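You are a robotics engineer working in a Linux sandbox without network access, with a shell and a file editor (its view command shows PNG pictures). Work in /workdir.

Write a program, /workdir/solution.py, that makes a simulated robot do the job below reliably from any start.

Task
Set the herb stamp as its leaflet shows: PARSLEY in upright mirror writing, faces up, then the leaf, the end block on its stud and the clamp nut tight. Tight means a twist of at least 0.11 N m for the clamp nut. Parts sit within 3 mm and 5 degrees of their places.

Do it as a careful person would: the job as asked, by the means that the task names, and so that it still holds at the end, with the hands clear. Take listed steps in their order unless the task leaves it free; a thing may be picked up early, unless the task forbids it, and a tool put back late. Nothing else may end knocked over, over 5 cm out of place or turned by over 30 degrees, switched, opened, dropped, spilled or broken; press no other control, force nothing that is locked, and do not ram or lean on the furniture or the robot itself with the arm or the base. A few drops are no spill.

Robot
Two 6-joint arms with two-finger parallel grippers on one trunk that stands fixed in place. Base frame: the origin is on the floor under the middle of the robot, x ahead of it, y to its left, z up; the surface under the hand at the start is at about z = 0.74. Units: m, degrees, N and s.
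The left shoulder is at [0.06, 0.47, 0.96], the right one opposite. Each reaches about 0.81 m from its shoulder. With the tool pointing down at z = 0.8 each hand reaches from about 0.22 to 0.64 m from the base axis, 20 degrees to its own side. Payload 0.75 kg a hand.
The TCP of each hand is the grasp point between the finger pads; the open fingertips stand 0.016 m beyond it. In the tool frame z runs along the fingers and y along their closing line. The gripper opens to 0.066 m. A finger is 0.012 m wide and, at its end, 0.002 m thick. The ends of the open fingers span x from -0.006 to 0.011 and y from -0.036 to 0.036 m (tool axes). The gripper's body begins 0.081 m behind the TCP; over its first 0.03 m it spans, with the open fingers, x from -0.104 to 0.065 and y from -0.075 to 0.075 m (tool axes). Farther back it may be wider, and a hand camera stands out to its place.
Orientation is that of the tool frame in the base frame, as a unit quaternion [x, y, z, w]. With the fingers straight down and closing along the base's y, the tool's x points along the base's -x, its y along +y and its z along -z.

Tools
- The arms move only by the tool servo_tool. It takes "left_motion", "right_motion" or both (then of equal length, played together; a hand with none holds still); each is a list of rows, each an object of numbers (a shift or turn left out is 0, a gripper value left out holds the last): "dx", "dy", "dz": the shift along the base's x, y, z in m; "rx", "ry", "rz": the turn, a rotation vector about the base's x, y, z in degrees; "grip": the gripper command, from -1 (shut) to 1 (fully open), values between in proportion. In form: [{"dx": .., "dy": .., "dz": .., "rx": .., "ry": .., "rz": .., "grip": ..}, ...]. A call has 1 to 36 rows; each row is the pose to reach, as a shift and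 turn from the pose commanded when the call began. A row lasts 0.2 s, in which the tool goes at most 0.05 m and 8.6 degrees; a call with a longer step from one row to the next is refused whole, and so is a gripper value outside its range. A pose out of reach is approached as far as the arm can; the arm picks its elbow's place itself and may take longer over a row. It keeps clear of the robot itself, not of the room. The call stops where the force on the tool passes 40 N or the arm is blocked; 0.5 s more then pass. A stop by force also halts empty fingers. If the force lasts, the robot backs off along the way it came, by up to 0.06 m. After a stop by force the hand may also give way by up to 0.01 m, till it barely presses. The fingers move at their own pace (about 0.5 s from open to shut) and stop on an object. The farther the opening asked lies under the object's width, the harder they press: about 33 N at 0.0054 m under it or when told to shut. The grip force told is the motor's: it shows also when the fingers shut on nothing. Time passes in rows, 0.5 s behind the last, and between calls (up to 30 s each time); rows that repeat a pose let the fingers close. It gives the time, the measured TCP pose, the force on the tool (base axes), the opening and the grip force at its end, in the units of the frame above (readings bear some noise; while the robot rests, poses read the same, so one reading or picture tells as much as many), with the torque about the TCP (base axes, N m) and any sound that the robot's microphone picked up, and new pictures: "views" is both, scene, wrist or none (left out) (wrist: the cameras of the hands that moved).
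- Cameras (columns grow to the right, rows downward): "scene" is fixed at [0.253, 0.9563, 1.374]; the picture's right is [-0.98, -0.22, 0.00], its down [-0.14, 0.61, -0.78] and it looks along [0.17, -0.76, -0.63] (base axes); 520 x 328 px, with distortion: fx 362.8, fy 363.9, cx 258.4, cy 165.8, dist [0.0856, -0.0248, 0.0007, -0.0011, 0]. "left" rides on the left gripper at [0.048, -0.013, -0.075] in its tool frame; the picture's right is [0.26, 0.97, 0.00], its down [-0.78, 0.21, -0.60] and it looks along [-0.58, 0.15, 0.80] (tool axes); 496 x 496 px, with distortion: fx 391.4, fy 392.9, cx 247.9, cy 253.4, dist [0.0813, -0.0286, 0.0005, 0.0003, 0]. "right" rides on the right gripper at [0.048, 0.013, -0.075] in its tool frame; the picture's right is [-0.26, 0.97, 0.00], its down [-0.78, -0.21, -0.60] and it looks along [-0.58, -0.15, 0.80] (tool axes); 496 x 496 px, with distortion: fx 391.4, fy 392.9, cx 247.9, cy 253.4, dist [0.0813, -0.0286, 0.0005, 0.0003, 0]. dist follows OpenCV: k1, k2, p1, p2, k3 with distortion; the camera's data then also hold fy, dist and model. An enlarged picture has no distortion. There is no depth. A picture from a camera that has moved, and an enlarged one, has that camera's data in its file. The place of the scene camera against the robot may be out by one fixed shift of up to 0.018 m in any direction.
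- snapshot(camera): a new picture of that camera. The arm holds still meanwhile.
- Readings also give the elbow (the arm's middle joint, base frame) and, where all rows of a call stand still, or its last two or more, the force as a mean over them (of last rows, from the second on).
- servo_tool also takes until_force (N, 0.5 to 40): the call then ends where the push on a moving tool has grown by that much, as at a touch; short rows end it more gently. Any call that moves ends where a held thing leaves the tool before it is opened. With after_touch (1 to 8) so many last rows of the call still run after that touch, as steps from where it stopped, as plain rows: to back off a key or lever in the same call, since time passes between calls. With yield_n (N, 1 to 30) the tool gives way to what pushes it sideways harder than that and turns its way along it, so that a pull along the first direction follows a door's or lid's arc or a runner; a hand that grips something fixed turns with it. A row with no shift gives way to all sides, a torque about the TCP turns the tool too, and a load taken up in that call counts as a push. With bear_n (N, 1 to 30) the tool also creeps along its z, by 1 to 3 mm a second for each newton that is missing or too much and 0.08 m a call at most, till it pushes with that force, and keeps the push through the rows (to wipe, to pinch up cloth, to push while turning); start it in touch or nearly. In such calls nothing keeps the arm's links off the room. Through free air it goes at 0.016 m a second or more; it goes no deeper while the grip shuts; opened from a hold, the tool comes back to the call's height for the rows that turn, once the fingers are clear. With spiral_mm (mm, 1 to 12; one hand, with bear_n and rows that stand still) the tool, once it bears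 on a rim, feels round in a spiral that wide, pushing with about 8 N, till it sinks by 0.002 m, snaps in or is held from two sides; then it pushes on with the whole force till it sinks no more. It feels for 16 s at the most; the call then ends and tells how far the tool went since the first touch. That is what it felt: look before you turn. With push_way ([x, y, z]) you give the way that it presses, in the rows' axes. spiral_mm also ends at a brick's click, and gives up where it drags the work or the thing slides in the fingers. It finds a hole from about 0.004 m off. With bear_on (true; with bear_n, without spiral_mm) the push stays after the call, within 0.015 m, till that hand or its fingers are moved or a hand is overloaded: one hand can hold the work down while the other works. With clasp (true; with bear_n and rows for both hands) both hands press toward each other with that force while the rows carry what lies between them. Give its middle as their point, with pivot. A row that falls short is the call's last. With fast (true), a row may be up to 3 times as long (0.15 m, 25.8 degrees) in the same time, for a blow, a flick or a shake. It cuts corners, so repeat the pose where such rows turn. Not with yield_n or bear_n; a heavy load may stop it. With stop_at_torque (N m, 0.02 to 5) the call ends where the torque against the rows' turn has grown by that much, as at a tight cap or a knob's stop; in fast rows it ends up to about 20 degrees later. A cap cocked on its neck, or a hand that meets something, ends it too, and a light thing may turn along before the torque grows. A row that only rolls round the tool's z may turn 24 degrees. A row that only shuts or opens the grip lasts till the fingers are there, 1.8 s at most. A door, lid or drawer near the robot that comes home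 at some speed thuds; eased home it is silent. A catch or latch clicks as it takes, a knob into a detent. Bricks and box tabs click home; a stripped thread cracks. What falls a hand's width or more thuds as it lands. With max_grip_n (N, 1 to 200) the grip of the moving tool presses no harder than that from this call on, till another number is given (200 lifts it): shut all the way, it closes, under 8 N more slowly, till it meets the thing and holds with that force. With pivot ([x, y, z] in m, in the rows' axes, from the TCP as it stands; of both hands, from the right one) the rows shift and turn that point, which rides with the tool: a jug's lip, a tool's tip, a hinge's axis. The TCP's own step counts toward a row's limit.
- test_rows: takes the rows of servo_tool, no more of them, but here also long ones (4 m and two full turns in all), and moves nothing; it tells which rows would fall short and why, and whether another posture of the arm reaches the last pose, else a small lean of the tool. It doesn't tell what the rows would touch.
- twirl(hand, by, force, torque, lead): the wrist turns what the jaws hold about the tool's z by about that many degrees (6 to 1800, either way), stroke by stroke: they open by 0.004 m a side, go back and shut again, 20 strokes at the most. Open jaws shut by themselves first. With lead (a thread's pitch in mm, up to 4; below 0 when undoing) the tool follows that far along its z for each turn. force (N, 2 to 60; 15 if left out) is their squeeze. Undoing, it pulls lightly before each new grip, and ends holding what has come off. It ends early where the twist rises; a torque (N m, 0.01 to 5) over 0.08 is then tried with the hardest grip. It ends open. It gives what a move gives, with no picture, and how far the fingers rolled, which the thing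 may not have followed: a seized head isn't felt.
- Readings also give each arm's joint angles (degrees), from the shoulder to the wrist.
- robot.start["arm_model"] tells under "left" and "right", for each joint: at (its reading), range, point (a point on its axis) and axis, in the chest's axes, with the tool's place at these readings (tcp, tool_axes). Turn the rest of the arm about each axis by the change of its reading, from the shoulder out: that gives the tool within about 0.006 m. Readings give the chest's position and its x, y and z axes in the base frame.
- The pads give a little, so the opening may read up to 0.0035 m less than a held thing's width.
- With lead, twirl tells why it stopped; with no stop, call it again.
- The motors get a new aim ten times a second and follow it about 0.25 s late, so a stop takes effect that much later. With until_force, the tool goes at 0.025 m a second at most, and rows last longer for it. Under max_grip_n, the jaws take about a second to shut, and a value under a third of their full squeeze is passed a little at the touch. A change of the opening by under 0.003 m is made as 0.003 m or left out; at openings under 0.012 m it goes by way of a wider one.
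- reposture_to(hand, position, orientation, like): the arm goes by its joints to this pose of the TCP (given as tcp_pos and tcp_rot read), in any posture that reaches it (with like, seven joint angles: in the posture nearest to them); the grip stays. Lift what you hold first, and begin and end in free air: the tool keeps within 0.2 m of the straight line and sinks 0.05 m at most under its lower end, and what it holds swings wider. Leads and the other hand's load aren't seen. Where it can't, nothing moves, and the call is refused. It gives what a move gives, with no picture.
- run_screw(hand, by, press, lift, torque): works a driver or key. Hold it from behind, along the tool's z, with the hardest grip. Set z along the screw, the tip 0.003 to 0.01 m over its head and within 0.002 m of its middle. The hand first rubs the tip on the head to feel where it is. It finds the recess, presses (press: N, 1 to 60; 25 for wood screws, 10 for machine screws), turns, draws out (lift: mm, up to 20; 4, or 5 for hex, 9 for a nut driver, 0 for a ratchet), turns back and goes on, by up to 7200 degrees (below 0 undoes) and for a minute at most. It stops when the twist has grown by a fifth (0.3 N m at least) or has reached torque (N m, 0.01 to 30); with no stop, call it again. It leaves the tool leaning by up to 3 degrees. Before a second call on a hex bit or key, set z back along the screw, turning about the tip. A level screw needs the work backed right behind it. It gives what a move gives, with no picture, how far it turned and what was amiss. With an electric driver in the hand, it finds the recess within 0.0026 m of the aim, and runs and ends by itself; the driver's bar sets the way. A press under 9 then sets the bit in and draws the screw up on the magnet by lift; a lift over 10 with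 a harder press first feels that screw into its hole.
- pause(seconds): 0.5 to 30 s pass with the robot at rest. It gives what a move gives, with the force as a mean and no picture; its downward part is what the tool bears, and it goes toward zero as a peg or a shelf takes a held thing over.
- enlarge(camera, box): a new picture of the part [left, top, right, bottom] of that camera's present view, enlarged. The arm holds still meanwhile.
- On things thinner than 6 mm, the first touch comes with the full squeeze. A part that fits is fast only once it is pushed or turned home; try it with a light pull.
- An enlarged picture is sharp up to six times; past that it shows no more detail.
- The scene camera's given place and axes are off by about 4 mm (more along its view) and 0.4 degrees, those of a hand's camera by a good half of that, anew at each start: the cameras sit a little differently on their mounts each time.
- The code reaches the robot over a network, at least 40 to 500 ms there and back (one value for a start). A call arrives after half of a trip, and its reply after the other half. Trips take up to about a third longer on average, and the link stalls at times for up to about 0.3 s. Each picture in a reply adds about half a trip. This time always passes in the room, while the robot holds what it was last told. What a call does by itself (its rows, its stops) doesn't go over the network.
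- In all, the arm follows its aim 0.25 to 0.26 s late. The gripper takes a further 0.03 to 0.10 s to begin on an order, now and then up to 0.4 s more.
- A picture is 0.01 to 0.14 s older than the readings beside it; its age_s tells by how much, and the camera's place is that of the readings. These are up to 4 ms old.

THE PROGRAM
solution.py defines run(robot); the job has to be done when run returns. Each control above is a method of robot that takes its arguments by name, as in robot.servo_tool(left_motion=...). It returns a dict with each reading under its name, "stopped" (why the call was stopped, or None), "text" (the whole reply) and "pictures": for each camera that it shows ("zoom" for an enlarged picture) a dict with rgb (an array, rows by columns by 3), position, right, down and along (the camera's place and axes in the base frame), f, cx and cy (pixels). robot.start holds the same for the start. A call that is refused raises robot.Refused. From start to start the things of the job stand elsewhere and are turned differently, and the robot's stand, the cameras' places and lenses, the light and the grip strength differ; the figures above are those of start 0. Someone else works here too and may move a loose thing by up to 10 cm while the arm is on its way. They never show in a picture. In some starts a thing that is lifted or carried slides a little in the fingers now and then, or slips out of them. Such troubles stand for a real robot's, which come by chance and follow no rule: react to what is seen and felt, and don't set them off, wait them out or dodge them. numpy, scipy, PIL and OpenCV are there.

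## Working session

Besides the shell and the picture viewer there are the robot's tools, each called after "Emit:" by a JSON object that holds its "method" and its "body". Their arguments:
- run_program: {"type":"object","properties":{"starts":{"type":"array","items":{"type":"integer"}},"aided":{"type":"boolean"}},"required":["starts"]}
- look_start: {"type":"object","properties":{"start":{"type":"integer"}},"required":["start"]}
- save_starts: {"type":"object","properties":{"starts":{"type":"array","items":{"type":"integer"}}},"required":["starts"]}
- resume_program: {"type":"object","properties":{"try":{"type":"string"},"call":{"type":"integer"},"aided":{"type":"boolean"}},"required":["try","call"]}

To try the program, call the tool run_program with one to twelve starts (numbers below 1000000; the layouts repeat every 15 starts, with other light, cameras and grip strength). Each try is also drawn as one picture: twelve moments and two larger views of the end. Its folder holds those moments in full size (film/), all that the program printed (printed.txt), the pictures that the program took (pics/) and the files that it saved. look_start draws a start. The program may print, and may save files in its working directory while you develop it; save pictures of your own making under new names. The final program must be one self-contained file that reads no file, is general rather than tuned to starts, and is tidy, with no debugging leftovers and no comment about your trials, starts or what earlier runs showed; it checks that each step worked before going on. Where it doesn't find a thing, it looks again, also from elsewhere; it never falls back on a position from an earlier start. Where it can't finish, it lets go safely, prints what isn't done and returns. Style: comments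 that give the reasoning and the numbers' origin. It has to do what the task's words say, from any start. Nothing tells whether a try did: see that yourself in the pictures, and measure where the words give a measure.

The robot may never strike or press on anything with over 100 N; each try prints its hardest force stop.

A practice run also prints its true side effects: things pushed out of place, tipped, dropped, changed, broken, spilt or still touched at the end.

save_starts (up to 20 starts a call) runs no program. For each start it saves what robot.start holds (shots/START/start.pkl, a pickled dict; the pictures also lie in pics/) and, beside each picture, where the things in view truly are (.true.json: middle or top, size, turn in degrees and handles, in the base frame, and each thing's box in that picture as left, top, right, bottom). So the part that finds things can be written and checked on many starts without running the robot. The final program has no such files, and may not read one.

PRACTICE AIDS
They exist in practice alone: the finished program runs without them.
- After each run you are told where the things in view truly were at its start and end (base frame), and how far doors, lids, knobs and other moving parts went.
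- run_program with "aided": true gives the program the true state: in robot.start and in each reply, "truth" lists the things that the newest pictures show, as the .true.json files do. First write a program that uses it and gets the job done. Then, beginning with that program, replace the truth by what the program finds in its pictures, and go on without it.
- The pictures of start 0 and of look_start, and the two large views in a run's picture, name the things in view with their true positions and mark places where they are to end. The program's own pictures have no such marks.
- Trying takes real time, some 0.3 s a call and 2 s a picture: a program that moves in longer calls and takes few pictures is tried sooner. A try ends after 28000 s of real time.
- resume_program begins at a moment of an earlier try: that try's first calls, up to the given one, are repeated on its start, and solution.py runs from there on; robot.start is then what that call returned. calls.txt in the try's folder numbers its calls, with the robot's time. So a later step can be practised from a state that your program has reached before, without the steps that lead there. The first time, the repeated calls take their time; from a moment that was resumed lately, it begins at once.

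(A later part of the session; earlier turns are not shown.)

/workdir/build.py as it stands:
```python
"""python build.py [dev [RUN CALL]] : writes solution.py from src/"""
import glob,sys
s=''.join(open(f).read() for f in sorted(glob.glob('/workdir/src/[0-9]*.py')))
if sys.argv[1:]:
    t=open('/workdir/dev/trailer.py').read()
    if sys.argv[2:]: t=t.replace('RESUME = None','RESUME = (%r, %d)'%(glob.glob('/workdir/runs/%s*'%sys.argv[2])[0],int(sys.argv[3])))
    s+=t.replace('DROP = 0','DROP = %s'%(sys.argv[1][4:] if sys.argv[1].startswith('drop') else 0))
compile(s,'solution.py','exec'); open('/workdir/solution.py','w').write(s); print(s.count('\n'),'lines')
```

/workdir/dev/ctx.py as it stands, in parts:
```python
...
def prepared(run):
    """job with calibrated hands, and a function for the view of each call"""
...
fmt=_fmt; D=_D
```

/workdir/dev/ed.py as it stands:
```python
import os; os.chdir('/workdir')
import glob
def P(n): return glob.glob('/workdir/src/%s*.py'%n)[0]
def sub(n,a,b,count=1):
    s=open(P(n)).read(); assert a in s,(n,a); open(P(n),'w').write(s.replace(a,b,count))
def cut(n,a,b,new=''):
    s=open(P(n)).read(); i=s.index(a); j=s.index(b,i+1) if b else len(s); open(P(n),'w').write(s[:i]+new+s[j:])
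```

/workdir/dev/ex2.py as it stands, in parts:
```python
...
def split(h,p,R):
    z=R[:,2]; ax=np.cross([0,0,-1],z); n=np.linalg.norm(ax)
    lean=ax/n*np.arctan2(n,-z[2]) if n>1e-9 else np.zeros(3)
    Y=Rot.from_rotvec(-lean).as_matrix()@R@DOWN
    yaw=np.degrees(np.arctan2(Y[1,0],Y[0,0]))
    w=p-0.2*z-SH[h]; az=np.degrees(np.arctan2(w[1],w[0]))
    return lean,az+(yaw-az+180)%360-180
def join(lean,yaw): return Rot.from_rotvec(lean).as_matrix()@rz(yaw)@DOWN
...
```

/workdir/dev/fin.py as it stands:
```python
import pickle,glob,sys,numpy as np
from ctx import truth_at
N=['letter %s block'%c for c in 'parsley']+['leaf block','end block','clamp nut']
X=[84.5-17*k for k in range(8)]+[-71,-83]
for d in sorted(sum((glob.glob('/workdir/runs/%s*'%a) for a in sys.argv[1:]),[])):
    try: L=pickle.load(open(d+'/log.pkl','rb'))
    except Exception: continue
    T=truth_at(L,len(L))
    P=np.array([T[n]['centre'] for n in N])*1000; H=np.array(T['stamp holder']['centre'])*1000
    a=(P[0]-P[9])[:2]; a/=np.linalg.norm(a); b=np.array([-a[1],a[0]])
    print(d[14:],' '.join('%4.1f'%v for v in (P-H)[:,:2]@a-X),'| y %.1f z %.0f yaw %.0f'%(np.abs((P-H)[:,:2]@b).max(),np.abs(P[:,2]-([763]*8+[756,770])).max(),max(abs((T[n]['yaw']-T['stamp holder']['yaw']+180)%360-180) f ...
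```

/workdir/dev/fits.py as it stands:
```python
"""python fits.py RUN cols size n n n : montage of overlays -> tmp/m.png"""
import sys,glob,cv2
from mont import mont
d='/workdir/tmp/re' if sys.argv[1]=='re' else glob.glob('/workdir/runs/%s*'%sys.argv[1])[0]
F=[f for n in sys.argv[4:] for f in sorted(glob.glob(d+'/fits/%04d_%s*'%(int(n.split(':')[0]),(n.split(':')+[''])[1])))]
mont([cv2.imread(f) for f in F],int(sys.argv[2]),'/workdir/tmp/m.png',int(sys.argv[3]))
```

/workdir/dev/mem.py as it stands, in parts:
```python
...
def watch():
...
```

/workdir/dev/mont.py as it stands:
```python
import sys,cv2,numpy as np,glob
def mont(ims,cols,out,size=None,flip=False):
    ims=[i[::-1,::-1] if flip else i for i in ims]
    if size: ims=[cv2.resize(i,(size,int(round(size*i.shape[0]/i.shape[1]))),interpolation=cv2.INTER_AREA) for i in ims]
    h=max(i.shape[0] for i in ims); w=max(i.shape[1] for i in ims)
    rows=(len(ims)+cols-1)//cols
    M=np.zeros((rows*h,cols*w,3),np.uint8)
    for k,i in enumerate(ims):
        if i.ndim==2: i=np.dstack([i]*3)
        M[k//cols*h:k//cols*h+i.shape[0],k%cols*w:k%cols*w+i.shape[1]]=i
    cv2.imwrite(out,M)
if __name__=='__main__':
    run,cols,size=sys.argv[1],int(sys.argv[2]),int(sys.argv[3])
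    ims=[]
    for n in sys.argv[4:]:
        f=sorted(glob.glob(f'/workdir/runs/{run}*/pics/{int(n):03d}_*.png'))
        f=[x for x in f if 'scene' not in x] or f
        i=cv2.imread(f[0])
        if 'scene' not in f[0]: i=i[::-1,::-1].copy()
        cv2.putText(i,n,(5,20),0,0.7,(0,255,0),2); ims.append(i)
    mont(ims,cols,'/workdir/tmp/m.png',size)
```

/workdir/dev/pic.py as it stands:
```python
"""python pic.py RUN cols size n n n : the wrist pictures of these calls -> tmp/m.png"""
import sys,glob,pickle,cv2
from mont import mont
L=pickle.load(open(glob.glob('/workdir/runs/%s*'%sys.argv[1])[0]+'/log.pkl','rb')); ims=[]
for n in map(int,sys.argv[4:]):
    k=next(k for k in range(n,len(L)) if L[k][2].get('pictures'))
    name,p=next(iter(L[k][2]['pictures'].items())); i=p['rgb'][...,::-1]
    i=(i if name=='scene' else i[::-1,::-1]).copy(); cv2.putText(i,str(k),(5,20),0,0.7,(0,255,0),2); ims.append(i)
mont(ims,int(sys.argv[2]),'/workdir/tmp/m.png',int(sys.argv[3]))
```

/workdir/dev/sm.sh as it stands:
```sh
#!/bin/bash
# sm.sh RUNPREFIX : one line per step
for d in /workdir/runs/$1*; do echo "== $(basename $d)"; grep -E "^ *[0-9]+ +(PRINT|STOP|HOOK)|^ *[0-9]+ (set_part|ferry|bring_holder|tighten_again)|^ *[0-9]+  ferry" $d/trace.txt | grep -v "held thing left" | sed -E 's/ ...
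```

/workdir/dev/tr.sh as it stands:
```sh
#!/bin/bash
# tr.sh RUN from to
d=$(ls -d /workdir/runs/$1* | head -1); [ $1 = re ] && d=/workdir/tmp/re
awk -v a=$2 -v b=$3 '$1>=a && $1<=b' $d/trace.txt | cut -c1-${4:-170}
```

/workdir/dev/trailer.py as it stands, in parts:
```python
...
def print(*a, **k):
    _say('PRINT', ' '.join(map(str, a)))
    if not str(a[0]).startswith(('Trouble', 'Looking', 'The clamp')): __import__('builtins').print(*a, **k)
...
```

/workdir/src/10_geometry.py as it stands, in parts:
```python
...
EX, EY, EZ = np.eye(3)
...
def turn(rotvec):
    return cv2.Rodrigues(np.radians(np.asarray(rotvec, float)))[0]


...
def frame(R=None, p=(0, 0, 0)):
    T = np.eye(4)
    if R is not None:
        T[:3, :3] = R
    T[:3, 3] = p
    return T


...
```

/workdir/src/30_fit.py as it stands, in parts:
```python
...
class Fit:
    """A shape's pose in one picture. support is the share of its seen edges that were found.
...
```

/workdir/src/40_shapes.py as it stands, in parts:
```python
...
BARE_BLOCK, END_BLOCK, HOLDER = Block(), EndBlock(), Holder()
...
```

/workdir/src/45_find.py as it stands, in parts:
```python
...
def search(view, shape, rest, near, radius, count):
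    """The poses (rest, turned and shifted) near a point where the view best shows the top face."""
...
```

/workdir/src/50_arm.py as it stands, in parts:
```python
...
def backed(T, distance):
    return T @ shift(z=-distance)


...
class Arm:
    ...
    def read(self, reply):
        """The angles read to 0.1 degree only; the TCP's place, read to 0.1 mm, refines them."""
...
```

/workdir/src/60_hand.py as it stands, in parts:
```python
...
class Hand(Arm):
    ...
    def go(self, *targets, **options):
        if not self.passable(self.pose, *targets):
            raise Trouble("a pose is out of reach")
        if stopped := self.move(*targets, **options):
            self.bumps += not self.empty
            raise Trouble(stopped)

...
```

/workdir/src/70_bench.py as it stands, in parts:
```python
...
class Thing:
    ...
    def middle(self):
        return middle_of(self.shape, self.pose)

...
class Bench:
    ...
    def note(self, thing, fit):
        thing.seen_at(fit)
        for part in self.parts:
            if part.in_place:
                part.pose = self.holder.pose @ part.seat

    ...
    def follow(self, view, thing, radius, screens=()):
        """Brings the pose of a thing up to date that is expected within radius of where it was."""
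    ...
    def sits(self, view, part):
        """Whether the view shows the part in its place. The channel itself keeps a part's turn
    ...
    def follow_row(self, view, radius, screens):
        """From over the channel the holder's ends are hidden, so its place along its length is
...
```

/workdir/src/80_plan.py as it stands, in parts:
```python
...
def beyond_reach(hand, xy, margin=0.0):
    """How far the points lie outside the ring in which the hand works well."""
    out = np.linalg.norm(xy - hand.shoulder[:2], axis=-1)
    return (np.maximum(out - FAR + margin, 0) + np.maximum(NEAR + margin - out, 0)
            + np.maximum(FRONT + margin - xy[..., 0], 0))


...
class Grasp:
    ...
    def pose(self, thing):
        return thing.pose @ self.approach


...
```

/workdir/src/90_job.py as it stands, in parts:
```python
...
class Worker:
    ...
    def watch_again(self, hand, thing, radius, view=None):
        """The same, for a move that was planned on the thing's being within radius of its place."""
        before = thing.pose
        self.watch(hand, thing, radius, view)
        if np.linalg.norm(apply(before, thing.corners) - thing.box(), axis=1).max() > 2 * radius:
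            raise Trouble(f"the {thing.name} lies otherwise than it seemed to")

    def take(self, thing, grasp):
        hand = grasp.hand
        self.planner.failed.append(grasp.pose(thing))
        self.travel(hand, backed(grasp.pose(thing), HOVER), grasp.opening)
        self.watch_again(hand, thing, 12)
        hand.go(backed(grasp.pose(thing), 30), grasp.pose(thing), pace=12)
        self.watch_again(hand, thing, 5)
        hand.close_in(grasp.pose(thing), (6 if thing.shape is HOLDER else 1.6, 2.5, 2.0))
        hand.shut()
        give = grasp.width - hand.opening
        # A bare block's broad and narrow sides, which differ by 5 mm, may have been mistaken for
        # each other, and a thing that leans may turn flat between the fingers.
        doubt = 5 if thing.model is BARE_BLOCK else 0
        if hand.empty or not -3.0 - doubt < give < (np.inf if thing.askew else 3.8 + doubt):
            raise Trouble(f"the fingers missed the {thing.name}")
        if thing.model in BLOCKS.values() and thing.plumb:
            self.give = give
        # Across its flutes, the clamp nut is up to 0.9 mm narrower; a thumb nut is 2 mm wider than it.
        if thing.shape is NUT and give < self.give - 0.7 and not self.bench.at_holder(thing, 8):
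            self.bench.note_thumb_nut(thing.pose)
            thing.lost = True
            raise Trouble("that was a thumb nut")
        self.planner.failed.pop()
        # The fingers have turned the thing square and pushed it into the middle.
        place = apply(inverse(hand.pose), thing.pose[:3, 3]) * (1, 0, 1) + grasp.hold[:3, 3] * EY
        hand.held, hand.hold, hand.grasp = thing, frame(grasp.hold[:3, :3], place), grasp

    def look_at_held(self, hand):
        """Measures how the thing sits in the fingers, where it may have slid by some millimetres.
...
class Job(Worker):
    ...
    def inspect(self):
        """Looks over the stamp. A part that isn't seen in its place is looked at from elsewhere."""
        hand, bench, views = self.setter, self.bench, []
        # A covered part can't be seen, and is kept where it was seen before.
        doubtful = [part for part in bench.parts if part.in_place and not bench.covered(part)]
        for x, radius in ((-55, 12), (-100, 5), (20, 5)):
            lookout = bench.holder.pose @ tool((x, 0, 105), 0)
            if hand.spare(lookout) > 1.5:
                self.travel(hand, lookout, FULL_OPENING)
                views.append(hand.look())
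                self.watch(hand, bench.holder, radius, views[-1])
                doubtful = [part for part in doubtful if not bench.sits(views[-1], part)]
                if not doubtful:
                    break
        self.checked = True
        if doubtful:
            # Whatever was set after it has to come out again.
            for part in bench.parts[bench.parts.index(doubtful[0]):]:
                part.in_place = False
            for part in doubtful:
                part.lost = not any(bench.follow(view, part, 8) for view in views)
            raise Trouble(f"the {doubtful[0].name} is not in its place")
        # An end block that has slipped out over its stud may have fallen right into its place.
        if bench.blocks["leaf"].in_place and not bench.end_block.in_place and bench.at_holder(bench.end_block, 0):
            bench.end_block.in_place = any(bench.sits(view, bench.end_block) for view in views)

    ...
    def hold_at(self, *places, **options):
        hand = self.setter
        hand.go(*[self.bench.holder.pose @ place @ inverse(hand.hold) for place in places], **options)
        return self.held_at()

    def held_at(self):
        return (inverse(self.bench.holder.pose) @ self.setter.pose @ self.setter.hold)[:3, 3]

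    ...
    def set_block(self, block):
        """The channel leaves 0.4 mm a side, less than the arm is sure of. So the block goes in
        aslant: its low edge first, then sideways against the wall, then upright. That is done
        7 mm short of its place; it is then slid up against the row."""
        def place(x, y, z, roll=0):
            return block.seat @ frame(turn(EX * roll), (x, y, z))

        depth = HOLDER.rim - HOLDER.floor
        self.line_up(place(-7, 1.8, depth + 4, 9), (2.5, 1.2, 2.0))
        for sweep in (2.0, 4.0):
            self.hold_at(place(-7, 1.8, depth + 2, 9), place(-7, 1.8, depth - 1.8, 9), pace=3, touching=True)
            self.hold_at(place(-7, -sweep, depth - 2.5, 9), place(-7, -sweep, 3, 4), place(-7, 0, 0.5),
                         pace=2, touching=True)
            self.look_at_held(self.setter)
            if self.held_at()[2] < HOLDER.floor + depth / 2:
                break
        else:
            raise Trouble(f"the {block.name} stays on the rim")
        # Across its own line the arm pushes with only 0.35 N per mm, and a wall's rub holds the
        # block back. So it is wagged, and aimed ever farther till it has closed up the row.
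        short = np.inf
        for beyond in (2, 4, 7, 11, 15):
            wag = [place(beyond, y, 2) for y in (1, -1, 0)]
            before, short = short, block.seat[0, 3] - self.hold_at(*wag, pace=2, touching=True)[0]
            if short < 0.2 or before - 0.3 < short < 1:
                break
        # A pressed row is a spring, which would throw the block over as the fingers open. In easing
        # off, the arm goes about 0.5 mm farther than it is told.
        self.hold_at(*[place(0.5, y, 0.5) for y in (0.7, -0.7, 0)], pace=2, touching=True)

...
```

```bash
cd /workdir; bash dev/tr.sh 060_start315 176 250 150 | grep -v "track [PARSL] \|sits\|seen holder" | cut -c1-150 | head -120
```

```text
 176    move l [314.0 148.1 778.2|y-67.2 l0.4] off [-0.2  0.1  0. ] F [ 0.4  0.  -0.1] w20.6
 177    grip 40.00 w39.9 f0 [313.9 148.1 778.3|y-67.3 l0.4]
 178    move l [314.3 147.8 833.3|y-67.3 l0.4] off [ 0.5 -0.2 -1.6] F [ 1.7 -1.1 -0.9] w39.9
 178 inspect
 179   move l [286.0 213.1 845.8|y-66.7 l0.0] off [ 0.9 -0.9 -0.9] F [ 1.3 -1.5 -0.3] w65.8
 180   track holder sup 0.96 seen 0.71 d [-0.7 -0.4 1.8|-0.8 -0.1 -0.2] -> [307.1 163.1 742.6|-0.8 -0.1 -66.8]
 180 set_part E grasp(left w22 lean0 skew0 along0 cost0)
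 180  take E grasp(left w22 lean0 skew0 along0 cost0)
 182    move l [591.3 322.0 820.0|y115.1 l0.0] off [-0.5  0.5 -0.1] F [-2.2  0.9  0.2] w39.9
 183    track E sup 0.88 seen 1.00 d [1.2 2.6 3.7|-0.2 0.3 -1.0] -> [588.7 321.6 740.5|-0.2 0.3 114.1]
 183    seen E [588.6 321.6 755.3] y114.1 true [596 322 755] y114 t0
 184    move l [588.4 322.1 768.7|y114.1 l0.0] off [-0.6  0.9 -0.3] F [-3.6  1.3  0.9] w39.9
 185    track E sup 0.79 seen 1.00 d [0.4 0.3 0.2|-0.2 0.3 0.2] -> [588.2 321.9 740.7|-0.2 0.3 114.3]
 185    seen E [588.1 322.  755.5] y114.3 true [596 322 755] y114 t0
 186    grip 0 w20.6 f33 [588.5 323.2 768.7|y114.1 l0.1]
 186  set_block E
 186   line_up [-7.5 1.8 20.0|9.0 0.0 0.0] (2.50 1.20 2.00)
 188     move l [302.3 168.1 829.4|y-66.8 l9.0] off [ 1.2 -0.4  0.1] F [ 0.5 -0.7  0.1] w20.6
 188    watch_holder 8
 189      track E sup 0.87 seen 0.56 d [0.1 -0.2 0.5|-0.5 -0.0 0.1] -> [306.9 170.3 802.3|8.7 0.1 -67.0]
 189      hold [-1.0 -0.2 -27.6|-0.5 -0.0 0.1] w20.6 at [306.9 170.3 802.3|8.7 0.1 -67.0] true [314 169 815] y-67 t9
 189      track holder sup 0.96 seen 0.23 d [0.0 0.5 -1.6|1.9 -0.1 0.1] -> [307.6 163.3 741.0|1.9 -0.1 -66.7]
 190     move l [303.0 166.8 788.3|y-66.8 l9.5] off [ 0.9  0.3 -0.4] F [ 0.8 -1.1 -0.4] w20.6
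 190     rel [-7.4 2.8 19.6|9.0 0.0 -0.1]
 190    watch_holder 3
 191      track E sup 0.87 seen 0.56 d [0.0 -0.0 -0.0|-0.1 -0.0 -0.1] -> [307.6 169.8 760.6|9.0 0.0 -66.8]
 191      hold [-1.0 -0.2 -27.6|-0.6 -0.0 -0.0] w20.6 at [307.6 169.8 760.6|9.0 0.0 -66.8] true [315 168 773] y-67 t10
 191      track holder sup 0.81 seen 0.16 d [1.6 0.6 -0.2|2.9 -0.6 -0.0] -> [309.2 160.6 740.8|2.9 -0.6 -66.7]
 192    move l [303.1 167.2 782.3|y-66.7 l9.6] off [ 0.6 -0.   1.6] F [-0.8  0.6  7.2] w20.6
 192    rel [-7.3 2.3 15.8|9.0 -0.0 0.2]
 193    move l [305.4 168.2 776.9|y-66.7 l0.6] off [ 2.7 -1.1  7.9] F [-4.9  6.3 17.2] w20.6
 193    rel [-5.1 2.2 16.4|0.4 -0.7 0.2]
 194    track E sup 0.74 seen 0.55 d [-0.0 0.2 -0.0|0.7 0.2 0.1] -> [308.5 167.5 757.2|1.1 -0.5 -66.3]
 194    hold [-1.0 0.0 -27.6|0.2 0.2 0.1] w20.6 at [308.5 167.5 757.2|1.1 -0.5 -66.3] true [317 167 771] y-66 t2
 194    rel [-4.7 2.5 16.4|1.1 -0.5 0.4]
 195    move l [303.2 167.3 782.3|y-66.8 l8.8] off [ 0.4 -0.5  1.5] F [-0.5  1.3  5.8] w20.6
 195    rel [-6.8 2.0 15.7|9.1 -0.0 -0.3]
 196    move l [305.5 168.3 776.9|y-66.8 l0.2] off [ 2.2 -1.5  8.1] F [-5.4  5.  17.5] w20.6
 196    rel [-4.9 1.6 16.6|0.5 -0.7 -0.0]
 197    track E sup 0.74 seen 0.55 d [-0.0 0.1 0.0|0.2 -0.1 0.1] -> [307.8 167.2 757.4|0.7 -0.7 -66.7]
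 197    hold [-1.0 0.1 -27.6|0.3 0.1 0.2] w20.6 at [307.8 167.2 757.4|0.7 -0.7 -66.7] true [316 167 771] y-66 t1
 197    rel [-4.6 1.8 16.6|0.7 -0.7 0.0]
 197 PRINT Trouble: the E stays on the rim
 197 recover
 197  put_down left [568.0 308.0 740.0|0.0 0.0 120.0]
 199    move l [567.5 308.8 827.6|y119.8 l0.3] off [ 0.4 -0.9 -0.7] F [ 2.3 -1.3 -0.5] w20.6
 200    track E sup 0.83 seen 0.59 d [-0.4 -0.2 -2.5|-0.6 1.4 -0.1] -> [568.8 306.4 796.8|-0.4 1.5 119.8]
 200    hold [-1.5 -0.1 -30.1|-0.2 1.4 0.1] w20.6 at [568.8 306.4 796.8|-0.4 1.5 119.8] true [576 307 810] y120 t1
 201    move l [567.4 308.9 767.4|y119.8 l0.3] off [ 0.2 -1.5  3.9] F [-2.8 -0.3  1.2] w20.6
 201   let_go left
 202     move l [567.6 307.4 771.3|y119.7 l0.3] off [0.2 0.1 0.2] F [-0.3 -0.1 -0.7] w20.6
 203     grip 40.00 w39.9 f0 [567.9 307.4 771.6|y119.8 l0.4]
 204     move l [567.6 307.4 826.6|y119.8 l0.4] off [ 1.6 -0.3  0.1] F [ 2.4 -0.9 -0.1] w39.9
 205    track E sup 0.89 seen 1.00 d [-0.4 -0.2 -0.8|-0.1 0.2 -0.2] -> [568.8 306.2 740.7|-0.1 0.2 119.6]
 205    seen E [568.8 306.3 755.6] y119.6 true [576 307 755] y120 t0
 205 inspect
 207   move l [286.3 212.8 845.8|y-66.7 l0.0] off [-0.1 -1.  -0.1] F [ 0.3 -1.  -0.8] w65.8
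 208   track holder sup 0.97 seen 0.71 d [-0.9 -0.3 1.8|-0.9 -0.2 -0.0] -> [307.4 162.9 742.6|-0.9 -0.2 -66.8]
 208 set_part E grasp(left w22 lean0 skew0 along0 cost0)
 208  take E grasp(left w22 lean0 skew0 along0 cost0)
 210    move l [568.5 306.7 823.9|y119.6 l0.0] off [ 1.2 -0.3 -1. ] F [ 2.2 -1.   0.2] w39.9
 211    track E sup 0.88 seen 1.00 d [0.1 -0.1 0.2|-0.1 0.2 -0.1] -> [568.8 306.4 740.9|-0.1 0.2 119.6]
 211    seen E [568.7 306.4 755.8] y119.6 true [576 307 755] y120 t0
 212    move l [568.5 306.9 769.2|y119.6 l0.0] off [-1.6 -0.4 -0.8] F [-0.5 -0.8 -0.9] w39.9
 213    track E sup 0.89 seen 1.00 d [-0.1 0.2 -0.1|-0.1 0.4 0.3] -> [568.6 306.2 740.8|-0.1 0.4 119.9]
 213    seen E [568.5 306.3 755.7] y119.9 true [576 307 755] y120 t0
 214    grip 0 w20.6 f33 [566.3 306.6 768.7|y119.6 l0.3]
 214  set_block E
 214   line_up [-7.5 1.8 20.0|9.0 0.0 0.0] (2.50 1.20 2.00)
 216     move l [302.7 167.6 829.2|y-66.8 l9.0] off [ 1.4 -0.   0.3] F [ 0.5 -0.2  0.5] w20.6
 216    watch_holder 8
 217      track E sup 0.84 seen 0.56 d [0.4 -0.1 1.1|-0.3 0.1 -0.2] -> [307.6 170.1 803.1|8.7 0.0 -67.0]
 217      hold [-1.0 -0.1 -26.7|-0.3 0.1 -0.2] w20.6 at [307.6 170.1 803.1|8.7 0.0 -67.0] true [315 168 816] y-67 t9
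 217      track holder sup 0.97 seen 0.23 d [0.0 0.3 -1.5|1.7 -0.2 0.1] -> [307.7 163.1 741.2|1.7 -0.2 -66.7]
 218     move l [303.2 166.9 787.6|y-66.5 l9.3] off [0.4 0.9 0.4] F [-0.7 -0.4  0.2] w20.6
 218     rel [-8.2 2.5 20.4|8.9 0.1 -0.2]
 218    watch_holder 3
 219      track E sup 0.85 seen 0.56 d [-0.1 -0.1 0.1|-0.1 -0.1 -0.0] -> [307.2 169.9 761.8|8.8 -0.1 -66.9]
 219      hold [-1.1 -0.1 -26.6|-0.4 0.0 -0.2] w20.6 at [307.2 169.9 761.8|8.8 -0.1 -66.9] true [314 168 774] y-67 t9
 219      track holder sup 0.81 seen 0.16 d [1.4 0.6 -0.3|2.7 -0.5 -0.1] -> [309.1 160.7 740.8|2.7 -0.5 -66.8]
 220    move l [303.3 167.3 781.3|y-66.6 l9.4] off [ 0.8 -0.5  1.6] F [-0.8 -0.7  6.5] w20.6
 220    rel [-6.6 2.2 15.7|8.9 -0.3 0.2]
 221    move l [305.4 168.2 775.9|y-66.6 l0.4] off [ 2.8 -1.5  8. ] F [-4.6  5.  16.2] w20.6
 221    rel [-4.8 2.1 16.5|0.2 -0.5 -0.1]
 222    track E sup 0.72 seen 0.55 d [0.0 0.2 -0.1|0.6 0.2 0.2] -> [308.5 167.2 757.4|0.8 -0.3 -66.7]
 222    hold [-1.1 0.1 -26.7|0.2 0.3 0.0] w20.6 at [308.5 167.2 757.4|0.8 -0.3 -66.7] true [317 166 771] y-66 t2
 222    rel [-4.4 2.4 16.6|0.8 -0.3 0.1]
 223    move l [303.3 167.4 781.4|y-66.8 l8.8] off [ 1.4 -0.3  1.4] F [ 0.5 -0.1  5.4] w20.6
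 223    rel [-6.7 3.1 15.6|9.1 0.0 -0.1]
 224    move l [305.4 168.3 776.0|y-66.8 l0.3] off [ 3.  -1.2  7.9] F [-4.6  4.8 17.3] w20.6
 224    rel [-4.9 2.3 16.4|0.1 -0.7 0.2]
 225    track E sup 0.72 seen 0.55 d [-0.1 0.0 0.1|0.1 -0.1 0.1] -> [308.4 167.4 757.4|0.2 -0.8 -66.5]
 225    hold [-1.1 0.1 -26.6|0.3 0.2 0.1] w20.6 at [308.4 167.4 757.4|0.2 -0.8 -66.5] true [317 167 771] y-66 t1
 225    rel [-4.6 2.4 16.5|0.2 -0.8 0.3]
 225 PRINT Trouble: the E stays on the rim
 225 recover
 225  put_down left [568.0 308.0 740.0|0.0 -0.0 120.0]
 227    move l [567.4 308.9 826.6|y119.9 l0.3] off [-0.2  0.4 -3.5] F [-1.3  0.5 -0.8] w20.6
 228    track E sup 0.85 seen 0.55 d [-0.1 -0.0 0.3|0.0 0.1 -0.0] -> [567.0 308.4 796.8|0.3 -0.2 119.9]
 228    hold [-1.2 0.1 -26.3|0.3 0.3 0.1] w20.6 at [567.0 308.4 796.8|0.3 -0.2 119.9] true [575 309 810] y120 t1
 229    move l [567.4 309.0 763.4|y119.9 l0.3] off [ 1.7 -1.2  3.9] F [0.5 0.1 3.9] w20.6
 229   let_go left
 230     move l [569.0 307.8 767.3|y119.8 l0.4] off [-0.   0.   0.3] F [-0.4 -0.2  0.2] w20.6
 231     grip 40.00 w39.9 f0 [569.1 307.7 767.6|y119.9 l0.4]
 232     move l [568.7 307.7 822.6|y119.9 l0.4] off [ 0.4  0.2 -0.9] F [-1.1  0.2 -0.3] w39.9
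 233    track E sup 0.90 seen 1.00 d [-0.3 -0.3 -0.4|-0.1 0.2 0.0] -> [570.1 306.7 740.8|-0.1 0.2 120.0]
 233    seen E [570.1 306.7 755.7] y120.0 true [577 307 755] y120 t0
 233 inspect
 235   move l [286.3 212.8 845.8|y-66.8 l0.0] off [ 2.2 -0.2 -0.9] F [ 1.3 -1.6 -1.3] w65.8
 236   track holder sup 0.94 seen 0.71 d [-0.6 -0.5 1.8|-0.8 -0.2 -0.0] -> [307.3 162.7 742.6|-0.8 -0.2 -66.8]
 236 set_part E grasp(left w22 lean0 skew0 along0 cost0)
 236  take E grasp(left w22 lean0 skew0 along0 cost0)
 238    move l [569.8 307.1 824.0|y120.0 l0.0] off [-0.1  2.3 -1.3] F [ 0.   0.4 -0.6] w39.9
 239    track E sup 0.88 seen 1.00 d [0.3 0.2 -0.2|-0.1 0.3 0.2] -> [569.8 306.9 740.6|-0.1 0.3 120.2]
 239    seen E [569.7 306.9 755.4] y120.2 true [577 307 755] y120 t0
 240    move l [569.5 307.4 768.8|y120.2 l0.0] off [-0.1  0.6 -0.1] F [-0.6  0.3 -0.4] w39.9
 241    track E sup 0.84 seen 1.00 d [0.1 -0.0 0.3|-0.1 0.3 0.0] -> [569.7 307.1 740.9|-0.1 0.3 120.2]
 241    seen E [569.6 307.1 755.8] y120.2 true [577 307 755] y120 t0
 242    grip 0 w20.6 f33 [568.9 308.1 769.0|y120.0 l0.3]
 242  set_block E
```

```bash
cd /workdir/dev; cat > rim.py <<'E'
import glob,re,sys,numpy as np
rows=[]
for f in sorted(sum((glob.glob('/workdir/runs/%s*/trace.txt'%r) for r in sys.argv[1:]),[])):
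    T=open(f).read().split('\n')
    for i,l in enumerate(T):
        if 'set_block' in l:
            seq=[];F=None
            for m in T[i+1:i+70]:
                if 'let_go' in m or 'PRINT' in m: break
                if re.match(r' *\d+    move',m): F=[float(x) for x in re.search(r'F \[(.*?)\]',m).group(1).split()]
                if re.match(r' *\d+    rel',m): seq.append(([float(x) for x in re.search(r'\[(.*?)\|',m).group(1).split()],F))
            if len(seq)>=3: rows.append((f.split('/')[-2][4:],l.split()[0],l.split()[-1],seq))
a=np.array([[*s[0][0][1:],s[0][1][2],s[2][0][2]] for *_,s in rows]); print(len(a),'first try failed',(a[:,3]>12).sum())
for lo,hi in((-9,1),(1,2),(2,3),(3,4),(4,5),(5,6),(6,99)):
    k=(a[:,2]>=lo)&(a[:,2]<hi); print('F',lo,hi,k.sum(),'fail',(a[k,3]>12).sum(),'y %.1f z %.1f'%tuple(a[k,:2].mean(0)))
for lo,hi in((0,13.5),(13.5,14),(14,14.5),(14.5,15),(15,15.5),(15.5,16),(16,99)):
    k=(a[:,1]>=lo)&(a[:,1]<hi); print('z',lo,hi,k.sum(),'fail',(a[k,3]>12).sum())
for r in rows:
    s=r[3]
    if s[2][0][2]>12: print(*r[:3],' | '.join('y%.1f z%.1f F%.0f'%(p[1],p[2],F[2]) for p,F in s[:6]))
E
python rim.py 048 049 050 051 053 056 058 060
```

```text
522 first try failed 9
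F -9 1 89 fail 0 y 1.4 z 14.2
F 1 2 104 fail 0 y 1.2 z 14.0
F 2 3 38 fail 0 y 1.6 z 14.2
F 3 4 55 fail 0 y 2.3 z 14.4
F 4 5 104 fail 2 y 2.3 z 15.2
F 5 6 68 fail 1 y 2.1 z 15.6
F 6 99 64 fail 6 y 2.0 z 16.0
z 0 13.5 49 fail 0
z 13.5 14 70 fail 0
z 14 14.5 95 fail 0
z 14.5 15 77 fail 1
z 15 15.5 87 fail 2
z 15.5 16 80 fail 4
z 16 99 64 fail 2
start225 66 P y3.1 z15.5 F7 | y1.8 z16.4 F12 | y2.1 z16.6 F12 | y2.5 z15.5 F4 | y-1.0 z9.2 F3 | y-0.2 z8.8 F3
start225 90 A y3.0 z14.8 F5 | y1.9 z15.6 F11 | y2.3 z15.9 F11 | y1.7 z14.5 F5 | y-0.2 z8.3 F1 | y-0.0 z8.6 F1
start225 148 S y1.9 z15.4 F4 | y1.0 z16.3 F14 | y1.5 z16.8 F14 | y2.2 z15.4 F8 | y-0.8 z9.3 F3 | y-0.5 z9.2 F3
start225 194 E y2.1 z15.3 F7 | y1.0 z15.6 F15 | y1.6 z16.5 F15 | y1.7 z15.6 F6 | y-0.6 z9.2 F2 | y-0.8 z9.8 F2
start275 121 P y3.5 z18.8 F9 | y3.8 z19.7 F10 | y4.0 z19.8 F10 | y3.7 z19.0 F11 | y-1.5 z12.2 F6 | y-1.5 z12.2 F6
start275 182 A y3.6 z17.9 F8 | y2.4 z18.8 F10 | y2.7 z19.1 F10 | y2.9 z18.0 F8 | y-1.6 z11.4 F6 | y-1.5 z11.4 F6
start315 140 S y1.8 z15.5 F5 | y1.5 z16.5 F15 | y1.6 z16.7 F15 | y2.0 z15.6 F8 | y-0.2 z9.2 F3 | y-0.2 z9.2 F3
start315 186 E y2.3 z15.8 F7 | y2.2 z16.4 F17 | y2.5 z16.4 F17 | y2.0 z15.7 F6 | y1.6 z16.6 F18 | y1.8 z16.6 F18
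start315 214 E y2.2 z15.7 F6 | y2.1 z16.5 F16 | y2.4 z16.6 F16 | y3.1 z15.6 F5 | y2.3 z16.4 F17 | y2.4 z16.5 F17
```

```bash
cd /workdir; bash dev/tr.sh 060_start309 250 360 150 | grep -v "track [PARSL] \|sits\|seen holder\|look_over\|   move . \[.* 9[5-9][0-9]\.[0-9]|" | cut -c1-150 | head -100
```

```text
 250    move r [366.7 -29.6 776.1|y149.0 l1.4] off [ 0.6 -0.2 -0.1] F [ 2.6  3.8 -1.4] w21.0
 250    rel [8.9 -0.0 8.4|0.1 -0.1 0.0]
 251    hold [-0.2 0.2 -27.4|1.1 0.5 1.0] w21.0 at [367.5 -29.4 748.7|-0.2 0.1 150.0] true [374 -36 764] y149 t1
 251    rel [8.8 -0.3 8.4|-0.2 0.1 0.0]
 252    move r [358.9 -25.2 777.7|y149.0 l1.2] off [0.4 0.1 2.3] F [ 0.8  1.8 -0.7] w21.0
 252    rel [18.1 -0.3 12.3|-0.1 0.1 0.0]
 253    move r [360.2 -25.9 776.2|y149.0 l1.2] off [0.3 0.1 1.6] F [ 2.3  3.6 -1.3] w21.0
 253    rel [16.8 -0.3 10.1|-0.2 0.0 0.2]
 253  let_go right
 254    move r [360.5 -25.9 777.8|y149.2 l1.4] off [-0.1 -0.6  0. ] F [-0.3 -1.2 -0.8] w21.0
 255    grip 40.00 w40.0 f0 [360.8 -25.9 777.7|y149.3 l1.4]
 256    move r [360.6 -27.2 832.7|y149.3 l1.4] off [-0.  -0.9 -0.6] F [ 0.6  1.6 -0.9] w40.0
 256 inspect
 257   move r [422.6 -61.7 845.3|y150.0 l0.0] off [0.9 0.2 0.5] F [ 1.9  2.1 -0.4] w65.9
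 258   track holder sup 0.97 seen 0.71 d [1.3 -0.9 0.4|-0.2 1.0 0.1] -> [374.3 -32.8 740.7|-0.2 1.0 150.1]
 258 ferry E
 258  take E grasp(left w17 lean50 skew-18 along0 cost286)
 264    move l [566.2 30.6 805.8|y-15.8 l50.0] off [-0.8 -0.4 -0.2] F [ 0.1  0.6 -0.1] w39.8
 265    track E sup 0.80 seen 1.00 d [13.5 4.6 1.4|-0.5 -0.7 -0.5] -> [618.9 3.8 742.5|-0.5 -0.7 -88.3]
 265    seen E [619.    4.  757.3] y-88.3 true [616   5 755] y-88 t0
 265 PRINT Trouble: a pose is out of reach
 265 recover
 265 inspect
 270   move r [421.8 -60.2 845.7|y150.1 l0.0] off [-0.  -0.9  0.1] F [0.7 0.9 0.9] w65.9
 271   track holder sup 0.97 seen 0.69 d [0.0 -0.0 0.2|-0.2 1.0 -0.1] -> [374.2 -32.7 740.8|-0.2 1.0 150.0]
 271 ferry E
 271  take E grasp(right w17 lean51 skew30 along0 cost328)
 273    move r [576.3 -22.3 806.3|y31.7 l51.0] off [ 1.  -1.1  0.6] F [0.2 0.3 0.5] w44.0
 274    track E sup 0.37 seen 1.00 d [-14.8 0.0 -2.6|-0.1 -1.8 9.6] -> [618.7 18.8 739.8|-0.1 -1.8 -78.7]
 274 PRINT Trouble: the E is not where it was
 274 recover
 274  seek E
 274   PRINT Looking for the E
 274   look_round E [619.    4.  757.3] 200 0.68
 296  found E [620.3 2.9 741.2|-0.0 -0.0 -87.6] true [616   5 755] y-88 t0
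 296 inspect
 301   move r [421.7 -60.2 845.8|y150.0 l0.0] off [-1.  -0.3  0.2] F [-0.1 -0.7 -0.5] w65.9
 302   track holder sup 0.97 seen 0.69 d [-0.4 -0.0 -0.1|-0.3 1.1 0.1] -> [374.4 -32.8 740.8|-0.3 1.1 150.1]
 302 ferry E
 302  take E grasp(right w17 lean51 skew30 along0 cost433)
 304    move r [577.9 -24.0 805.0|y32.4 l51.0] off [-1.1  0.  -1.6] F [ 0.7  1.  -1.4] w44.0
 305    track E sup 0.23 seen 1.00 d [10.3 -1.0 11.9|0.6 -0.0 0.2] -> [619.7 -7.4 753.1|0.6 -0.0 -87.4]
 305 PRINT Trouble: the E is not where it was
 305 recover
 305  seek E
 305   PRINT Looking for the E
 305   look_round E [620.3   2.9 756. ] 200 0.68
 325  found E [612.6 8.8 750.7|-0.0 0.0 91.1] true [616   5 755] y-88 t0
 325 inspect
 330   move r [421.9 -60.2 845.8|y150.1 l0.0] off [ 0.8 -0.1  0.4] F [ 0.3  1.7 -0.1] w65.9
 331   track holder sup 0.97 seen 0.69 d [-0.1 -0.0 0.0|-0.3 1.0 -0.0] -> [374.3 -32.8 740.8|-0.3 1.0 150.0]
 331 ferry E
 331  take E grasp(left w17 lean55 skew-18 along0 cost343)
 337    move l [561.9 24.2 810.9|y-16.9 l55.0] off [-0.9 -0.6 -0.9] F [ 0.3 -0.8 -0.3] w39.8
 338    track None sup 0.64 seen 1.00 d [-4.0 -1.5 -6.0|0.7 1.2 -1.5] -> [614.1 4.8 744.7|0.7 1.2 89.5]
 338    seen E [614.3   5.1 759.6] y89.5 true [616   5 755] y-88 t0
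 339    move l [606.8 7.6 773.4|y-18.5 l55.0] off [-0.2 -0.8 -0.1] F [ 1.3 -2.1 -1.4] w39.8
 340    track None sup 0.58 seen 1.00 d [-0.1 1.3 0.6|-0.4 0.7 -1.7] -> [613.0 5.1 745.4|-0.4 0.7 87.9]
 340    seen E [612.9   5.3 760.2] y87.9 true [616   5 755] y-88 t0
 341    grip 0 w16.0 f26 [606.7 7.5 773.8|y-18.4 l54.9]
 341  put_down left [392.0 -124.0 740.0|-0.0 0.0 50.0]
 342    move l [386.9 -119.7 828.4|y-40.0 l55.0] off [ 0.1 -1.3  1.8] F [ 0.1 -0.6 -1.2] w16.0
 343    track None sup 0.70 seen 0.58 d [-0.8 -2.2 0.9|1.1 0.3 0.1] -> [393.3 -127.4 802.7|0.8 0.4 49.9]
 343    hold [-17.5 -0.8 -23.0|56.1 0.1 90.3] w16.0 at [393.3 -127.4 802.7|0.8 0.4 49.9] true [ 397 -131  810] y-131 t1
 344    move l [385.5 -117.6 764.8|y-40.0 l55.0] off [ 1.6 -5.1 10.3] F [ 0.7 -1.3  1.9] w16.0
 344   let_go left
 345     move l [387.1 -122.7 775.1|y-39.9 l56.0] off [ 0.1 -0.2  0.4] F [-0.7 -0.4 -1.1] w16.0
 346     grip 40.40 w40.0 f0 [387.3 -122.9 775.6|y-40.0 l56.0]
 347     move l [352.6 -93.3 806.4|y-40.0 l56.0] off [-1.2 -0.5 -0.5] F [ 0.5  0.6 -0.6] w40.0
 347  seek E
 347   PRINT Looking for the E
 347   look_round E [ 393.8 -129.5  763. ] 200 0.68
 348      renewed left [351.7 -93.4 805.9|y-39.9 l55.9] 958.30
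 356  found E [394.8 -125.0 739.4|0.0 0.0 -129.4] true [ 398 -133  755] y-131 t0
 356 ferry E
 356  take E grasp(right w17 lean0 skew0 along0 cost0)
 358    move r [395.2 -125.4 822.7|y-39.4 l0.0] off [ 0.9 -2.8 -0.1] F [-0.3 -1.6  0.4] w35.0
 359    track E sup 0.75 seen 1.00 d [1.9 -1.0 0.7|0.7 0.9 -0.9] -> [392.8 -125.8 740.1|0.7 0.9 -130.3]
 359    seen E [ 392.5 -125.9  755. ] y-130.3 true [ 398 -133  755] y-131 t0
 360    move r [392.9 -126.2 768.4|y-40.3 l0.0] off [-0.6 -0.   0.3] F [-0.6 -0.9  0.6] w35.0
```

```bash
cd /workdir/dev; python fits.py 060_start309 3 400 265 274 305 338 340; cp ../tmp/m.png ../tmp/m1.png; python pic.py 060_start309 2 496 274 305
```

```text
(no output)
```

View /workdir/tmp/m1.png

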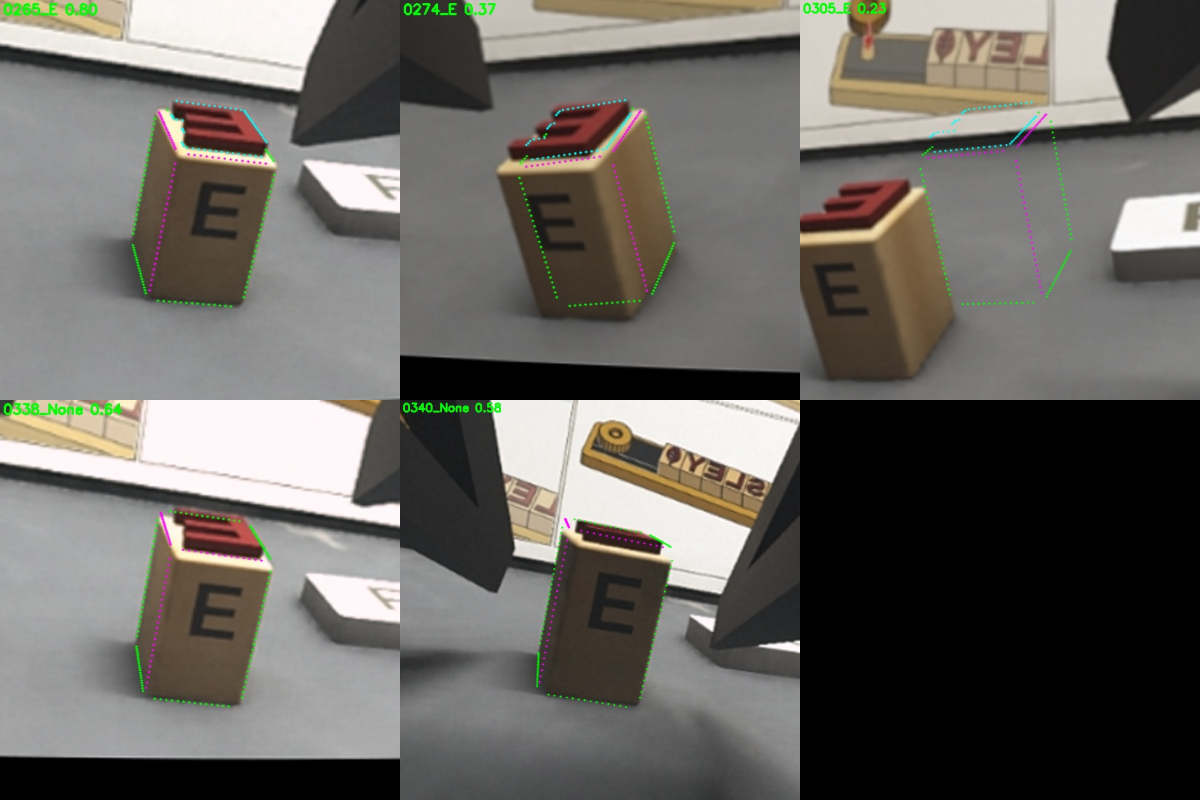

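```bash
cd /workdir/dev; cat > _e.py <<'E'
from ed import *
sub('90','''        self.watch_again(hand, thing, 12)
        hand.go(backed(grasp.pose(thing), 30)''','''        # At full stretch, the two arms may differ by 25 mm on where a part is.
        stretch = 0 if thing.shape is HOLDER else beyond_reach(hand, thing.middle[:2])
        self.watch_again(hand, thing, 12 + 0.08 * stretch)
        hand.go(backed(grasp.pose(thing), 30)''')
sub('90','''                self.watch(hand, bench.holder, radius, views[-1])
''','''                self.watch(hand, bench.holder, radius, views[-1])
                if bench.end_block.in_place:
                    # The stud is hidden now, but the row has no room left to shift in.
                    bench.follow_row(views[-1], radius, ())
''')
sub('90','''        for sweep in (2.0, 4.0):
            self.hold_at(place(-7, 1.8, depth + 2, 9), place(-7, 1.8, depth - 1.8, 9), pace=3, touching=True)
            self.hold_at(place(-7, -sweep, depth - 2.5, 9), place(-7, -sweep, 3, 4), place(-7, 0, 0.5),
                         pace=2, touching=True)
            self.look_at_held(self.setter)
            if self.held_at()[2] < HOLDER.floor + depth / 2:
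                break
''','''        height = depth - 1.8
        for sweep in (2.0, 4.0):
            rest = self.hold_at(place(-7, 1.8, height + 3.8, 9), place(-7, 1.8, height, 9), pace=3, touching=True)
            self.hold_at(place(-7, -sweep, height - 0.7, 9), place(-7, -sweep, 3, 4), place(-7, 0, 0.5),
                         pace=2, touching=True)
            self.look_at_held(self.setter)
            if self.held_at()[2] < HOLDER.floor + depth / 2:
                break
            # Pressed on the rim, it doesn't slide, so the next try goes only as low as this one got.
            height = max(rest[2] - HOLDER.floor, height)
''')
E
python _e.py; cat > t_309.py <<'E'
from ctx import *
job,L,first,V=prepared('060_start309'); b=job.bench; E=b.blocks['E']
for n,p in((274,frame(turn(EZ*-88.3),(618.9,3.8,742.5))),(305,frame(turn(EZ*-87.6),(620.3,2.9,741.2))),(265,frame(turn(EZ*-88),(614,17,741)))):
    v=V(n); r=12+0.08*beyond_reach(v.hand,p[:2,3]); E.pose=p; E.lost=False; t=time.time()
    say(n,r,b.follow(v,E,r),fmt(E.pose),time.time()-t)
job,L,first,V=prepared('060_start306'); b=job.bench
for n,p,r in((428,frame(turn(EZ*-147.8),(376.3,44.6,741.4)),12),(430,frame(turn(EZ*-147.8),(373.9,43.1,741)),5),(434,frame(turn(EZ*-147.8),(373.9,43.1,741)),12)):
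    for q in b.parts: q.in_place=True; q.lost=False
    b.note(b.holder,Fit(HOLDER,p)); v=V(n); say(n,b.follow_row(v,r,()),fmt(b.holder.pose),[int(b.sits(v,q)) for q in b.parts]); 
    for q in b.parts: q.short=0
E
OMP_NUM_THREADS=1 python t_309.py
```

```text
274 25.81727745298309 True [607.9 14.3 743.8|0.0 -0.0 -85.8] 0.22946858406066895
305 25.856314238110798 True [608.0 14.1 744.1|0.0 -0.0 -85.5] 0.2973470687866211
265 24.46158474928894 True [619.0 4.0 742.5|-0.0 -0.0 -88.4] 0.17446494102478027
428 True [370.6 41.0 741.4|0.0 0.0 -147.8] [1, 1, 1, 1, 1, 1, 1, 1, 1, 1]
430 True [370.7 41.1 741.0|0.0 0.0 -147.8] [1, 1, 1, 1, 1, 1, 1, 1, 1, 1]
434 True [370.5 41.0 741.0|0.0 0.0 -147.8] [1, 1, 1, 1, 1, 1, 1, 1, 1, 1]
```

```bash
cd /workdir; python build.py dev; mkdir -p snap/src_061; cp src/*.py snap/src_061/; cat > dev/s2.sh <<'E'
bash /workdir/dev/sm.sh $1 | sed 's/[0-9]* ferry [A-Za-z ]*;//g; s/[0-9]* + [A-Za-z ]*;//g; s/[0-9]* STOP stopped in row [0-9]* ([a-z]* hand): the torque grew[a-z ]*;//g; s/The stamp is set.*//; s/[0-9]* bring_holder;//' | grep -v '^$' | paste - - | cut -c4-500; cd /workdir/dev; OMP_NUM_THREADS=1 python fin.py $1
E
```

```text
2648 lines
```

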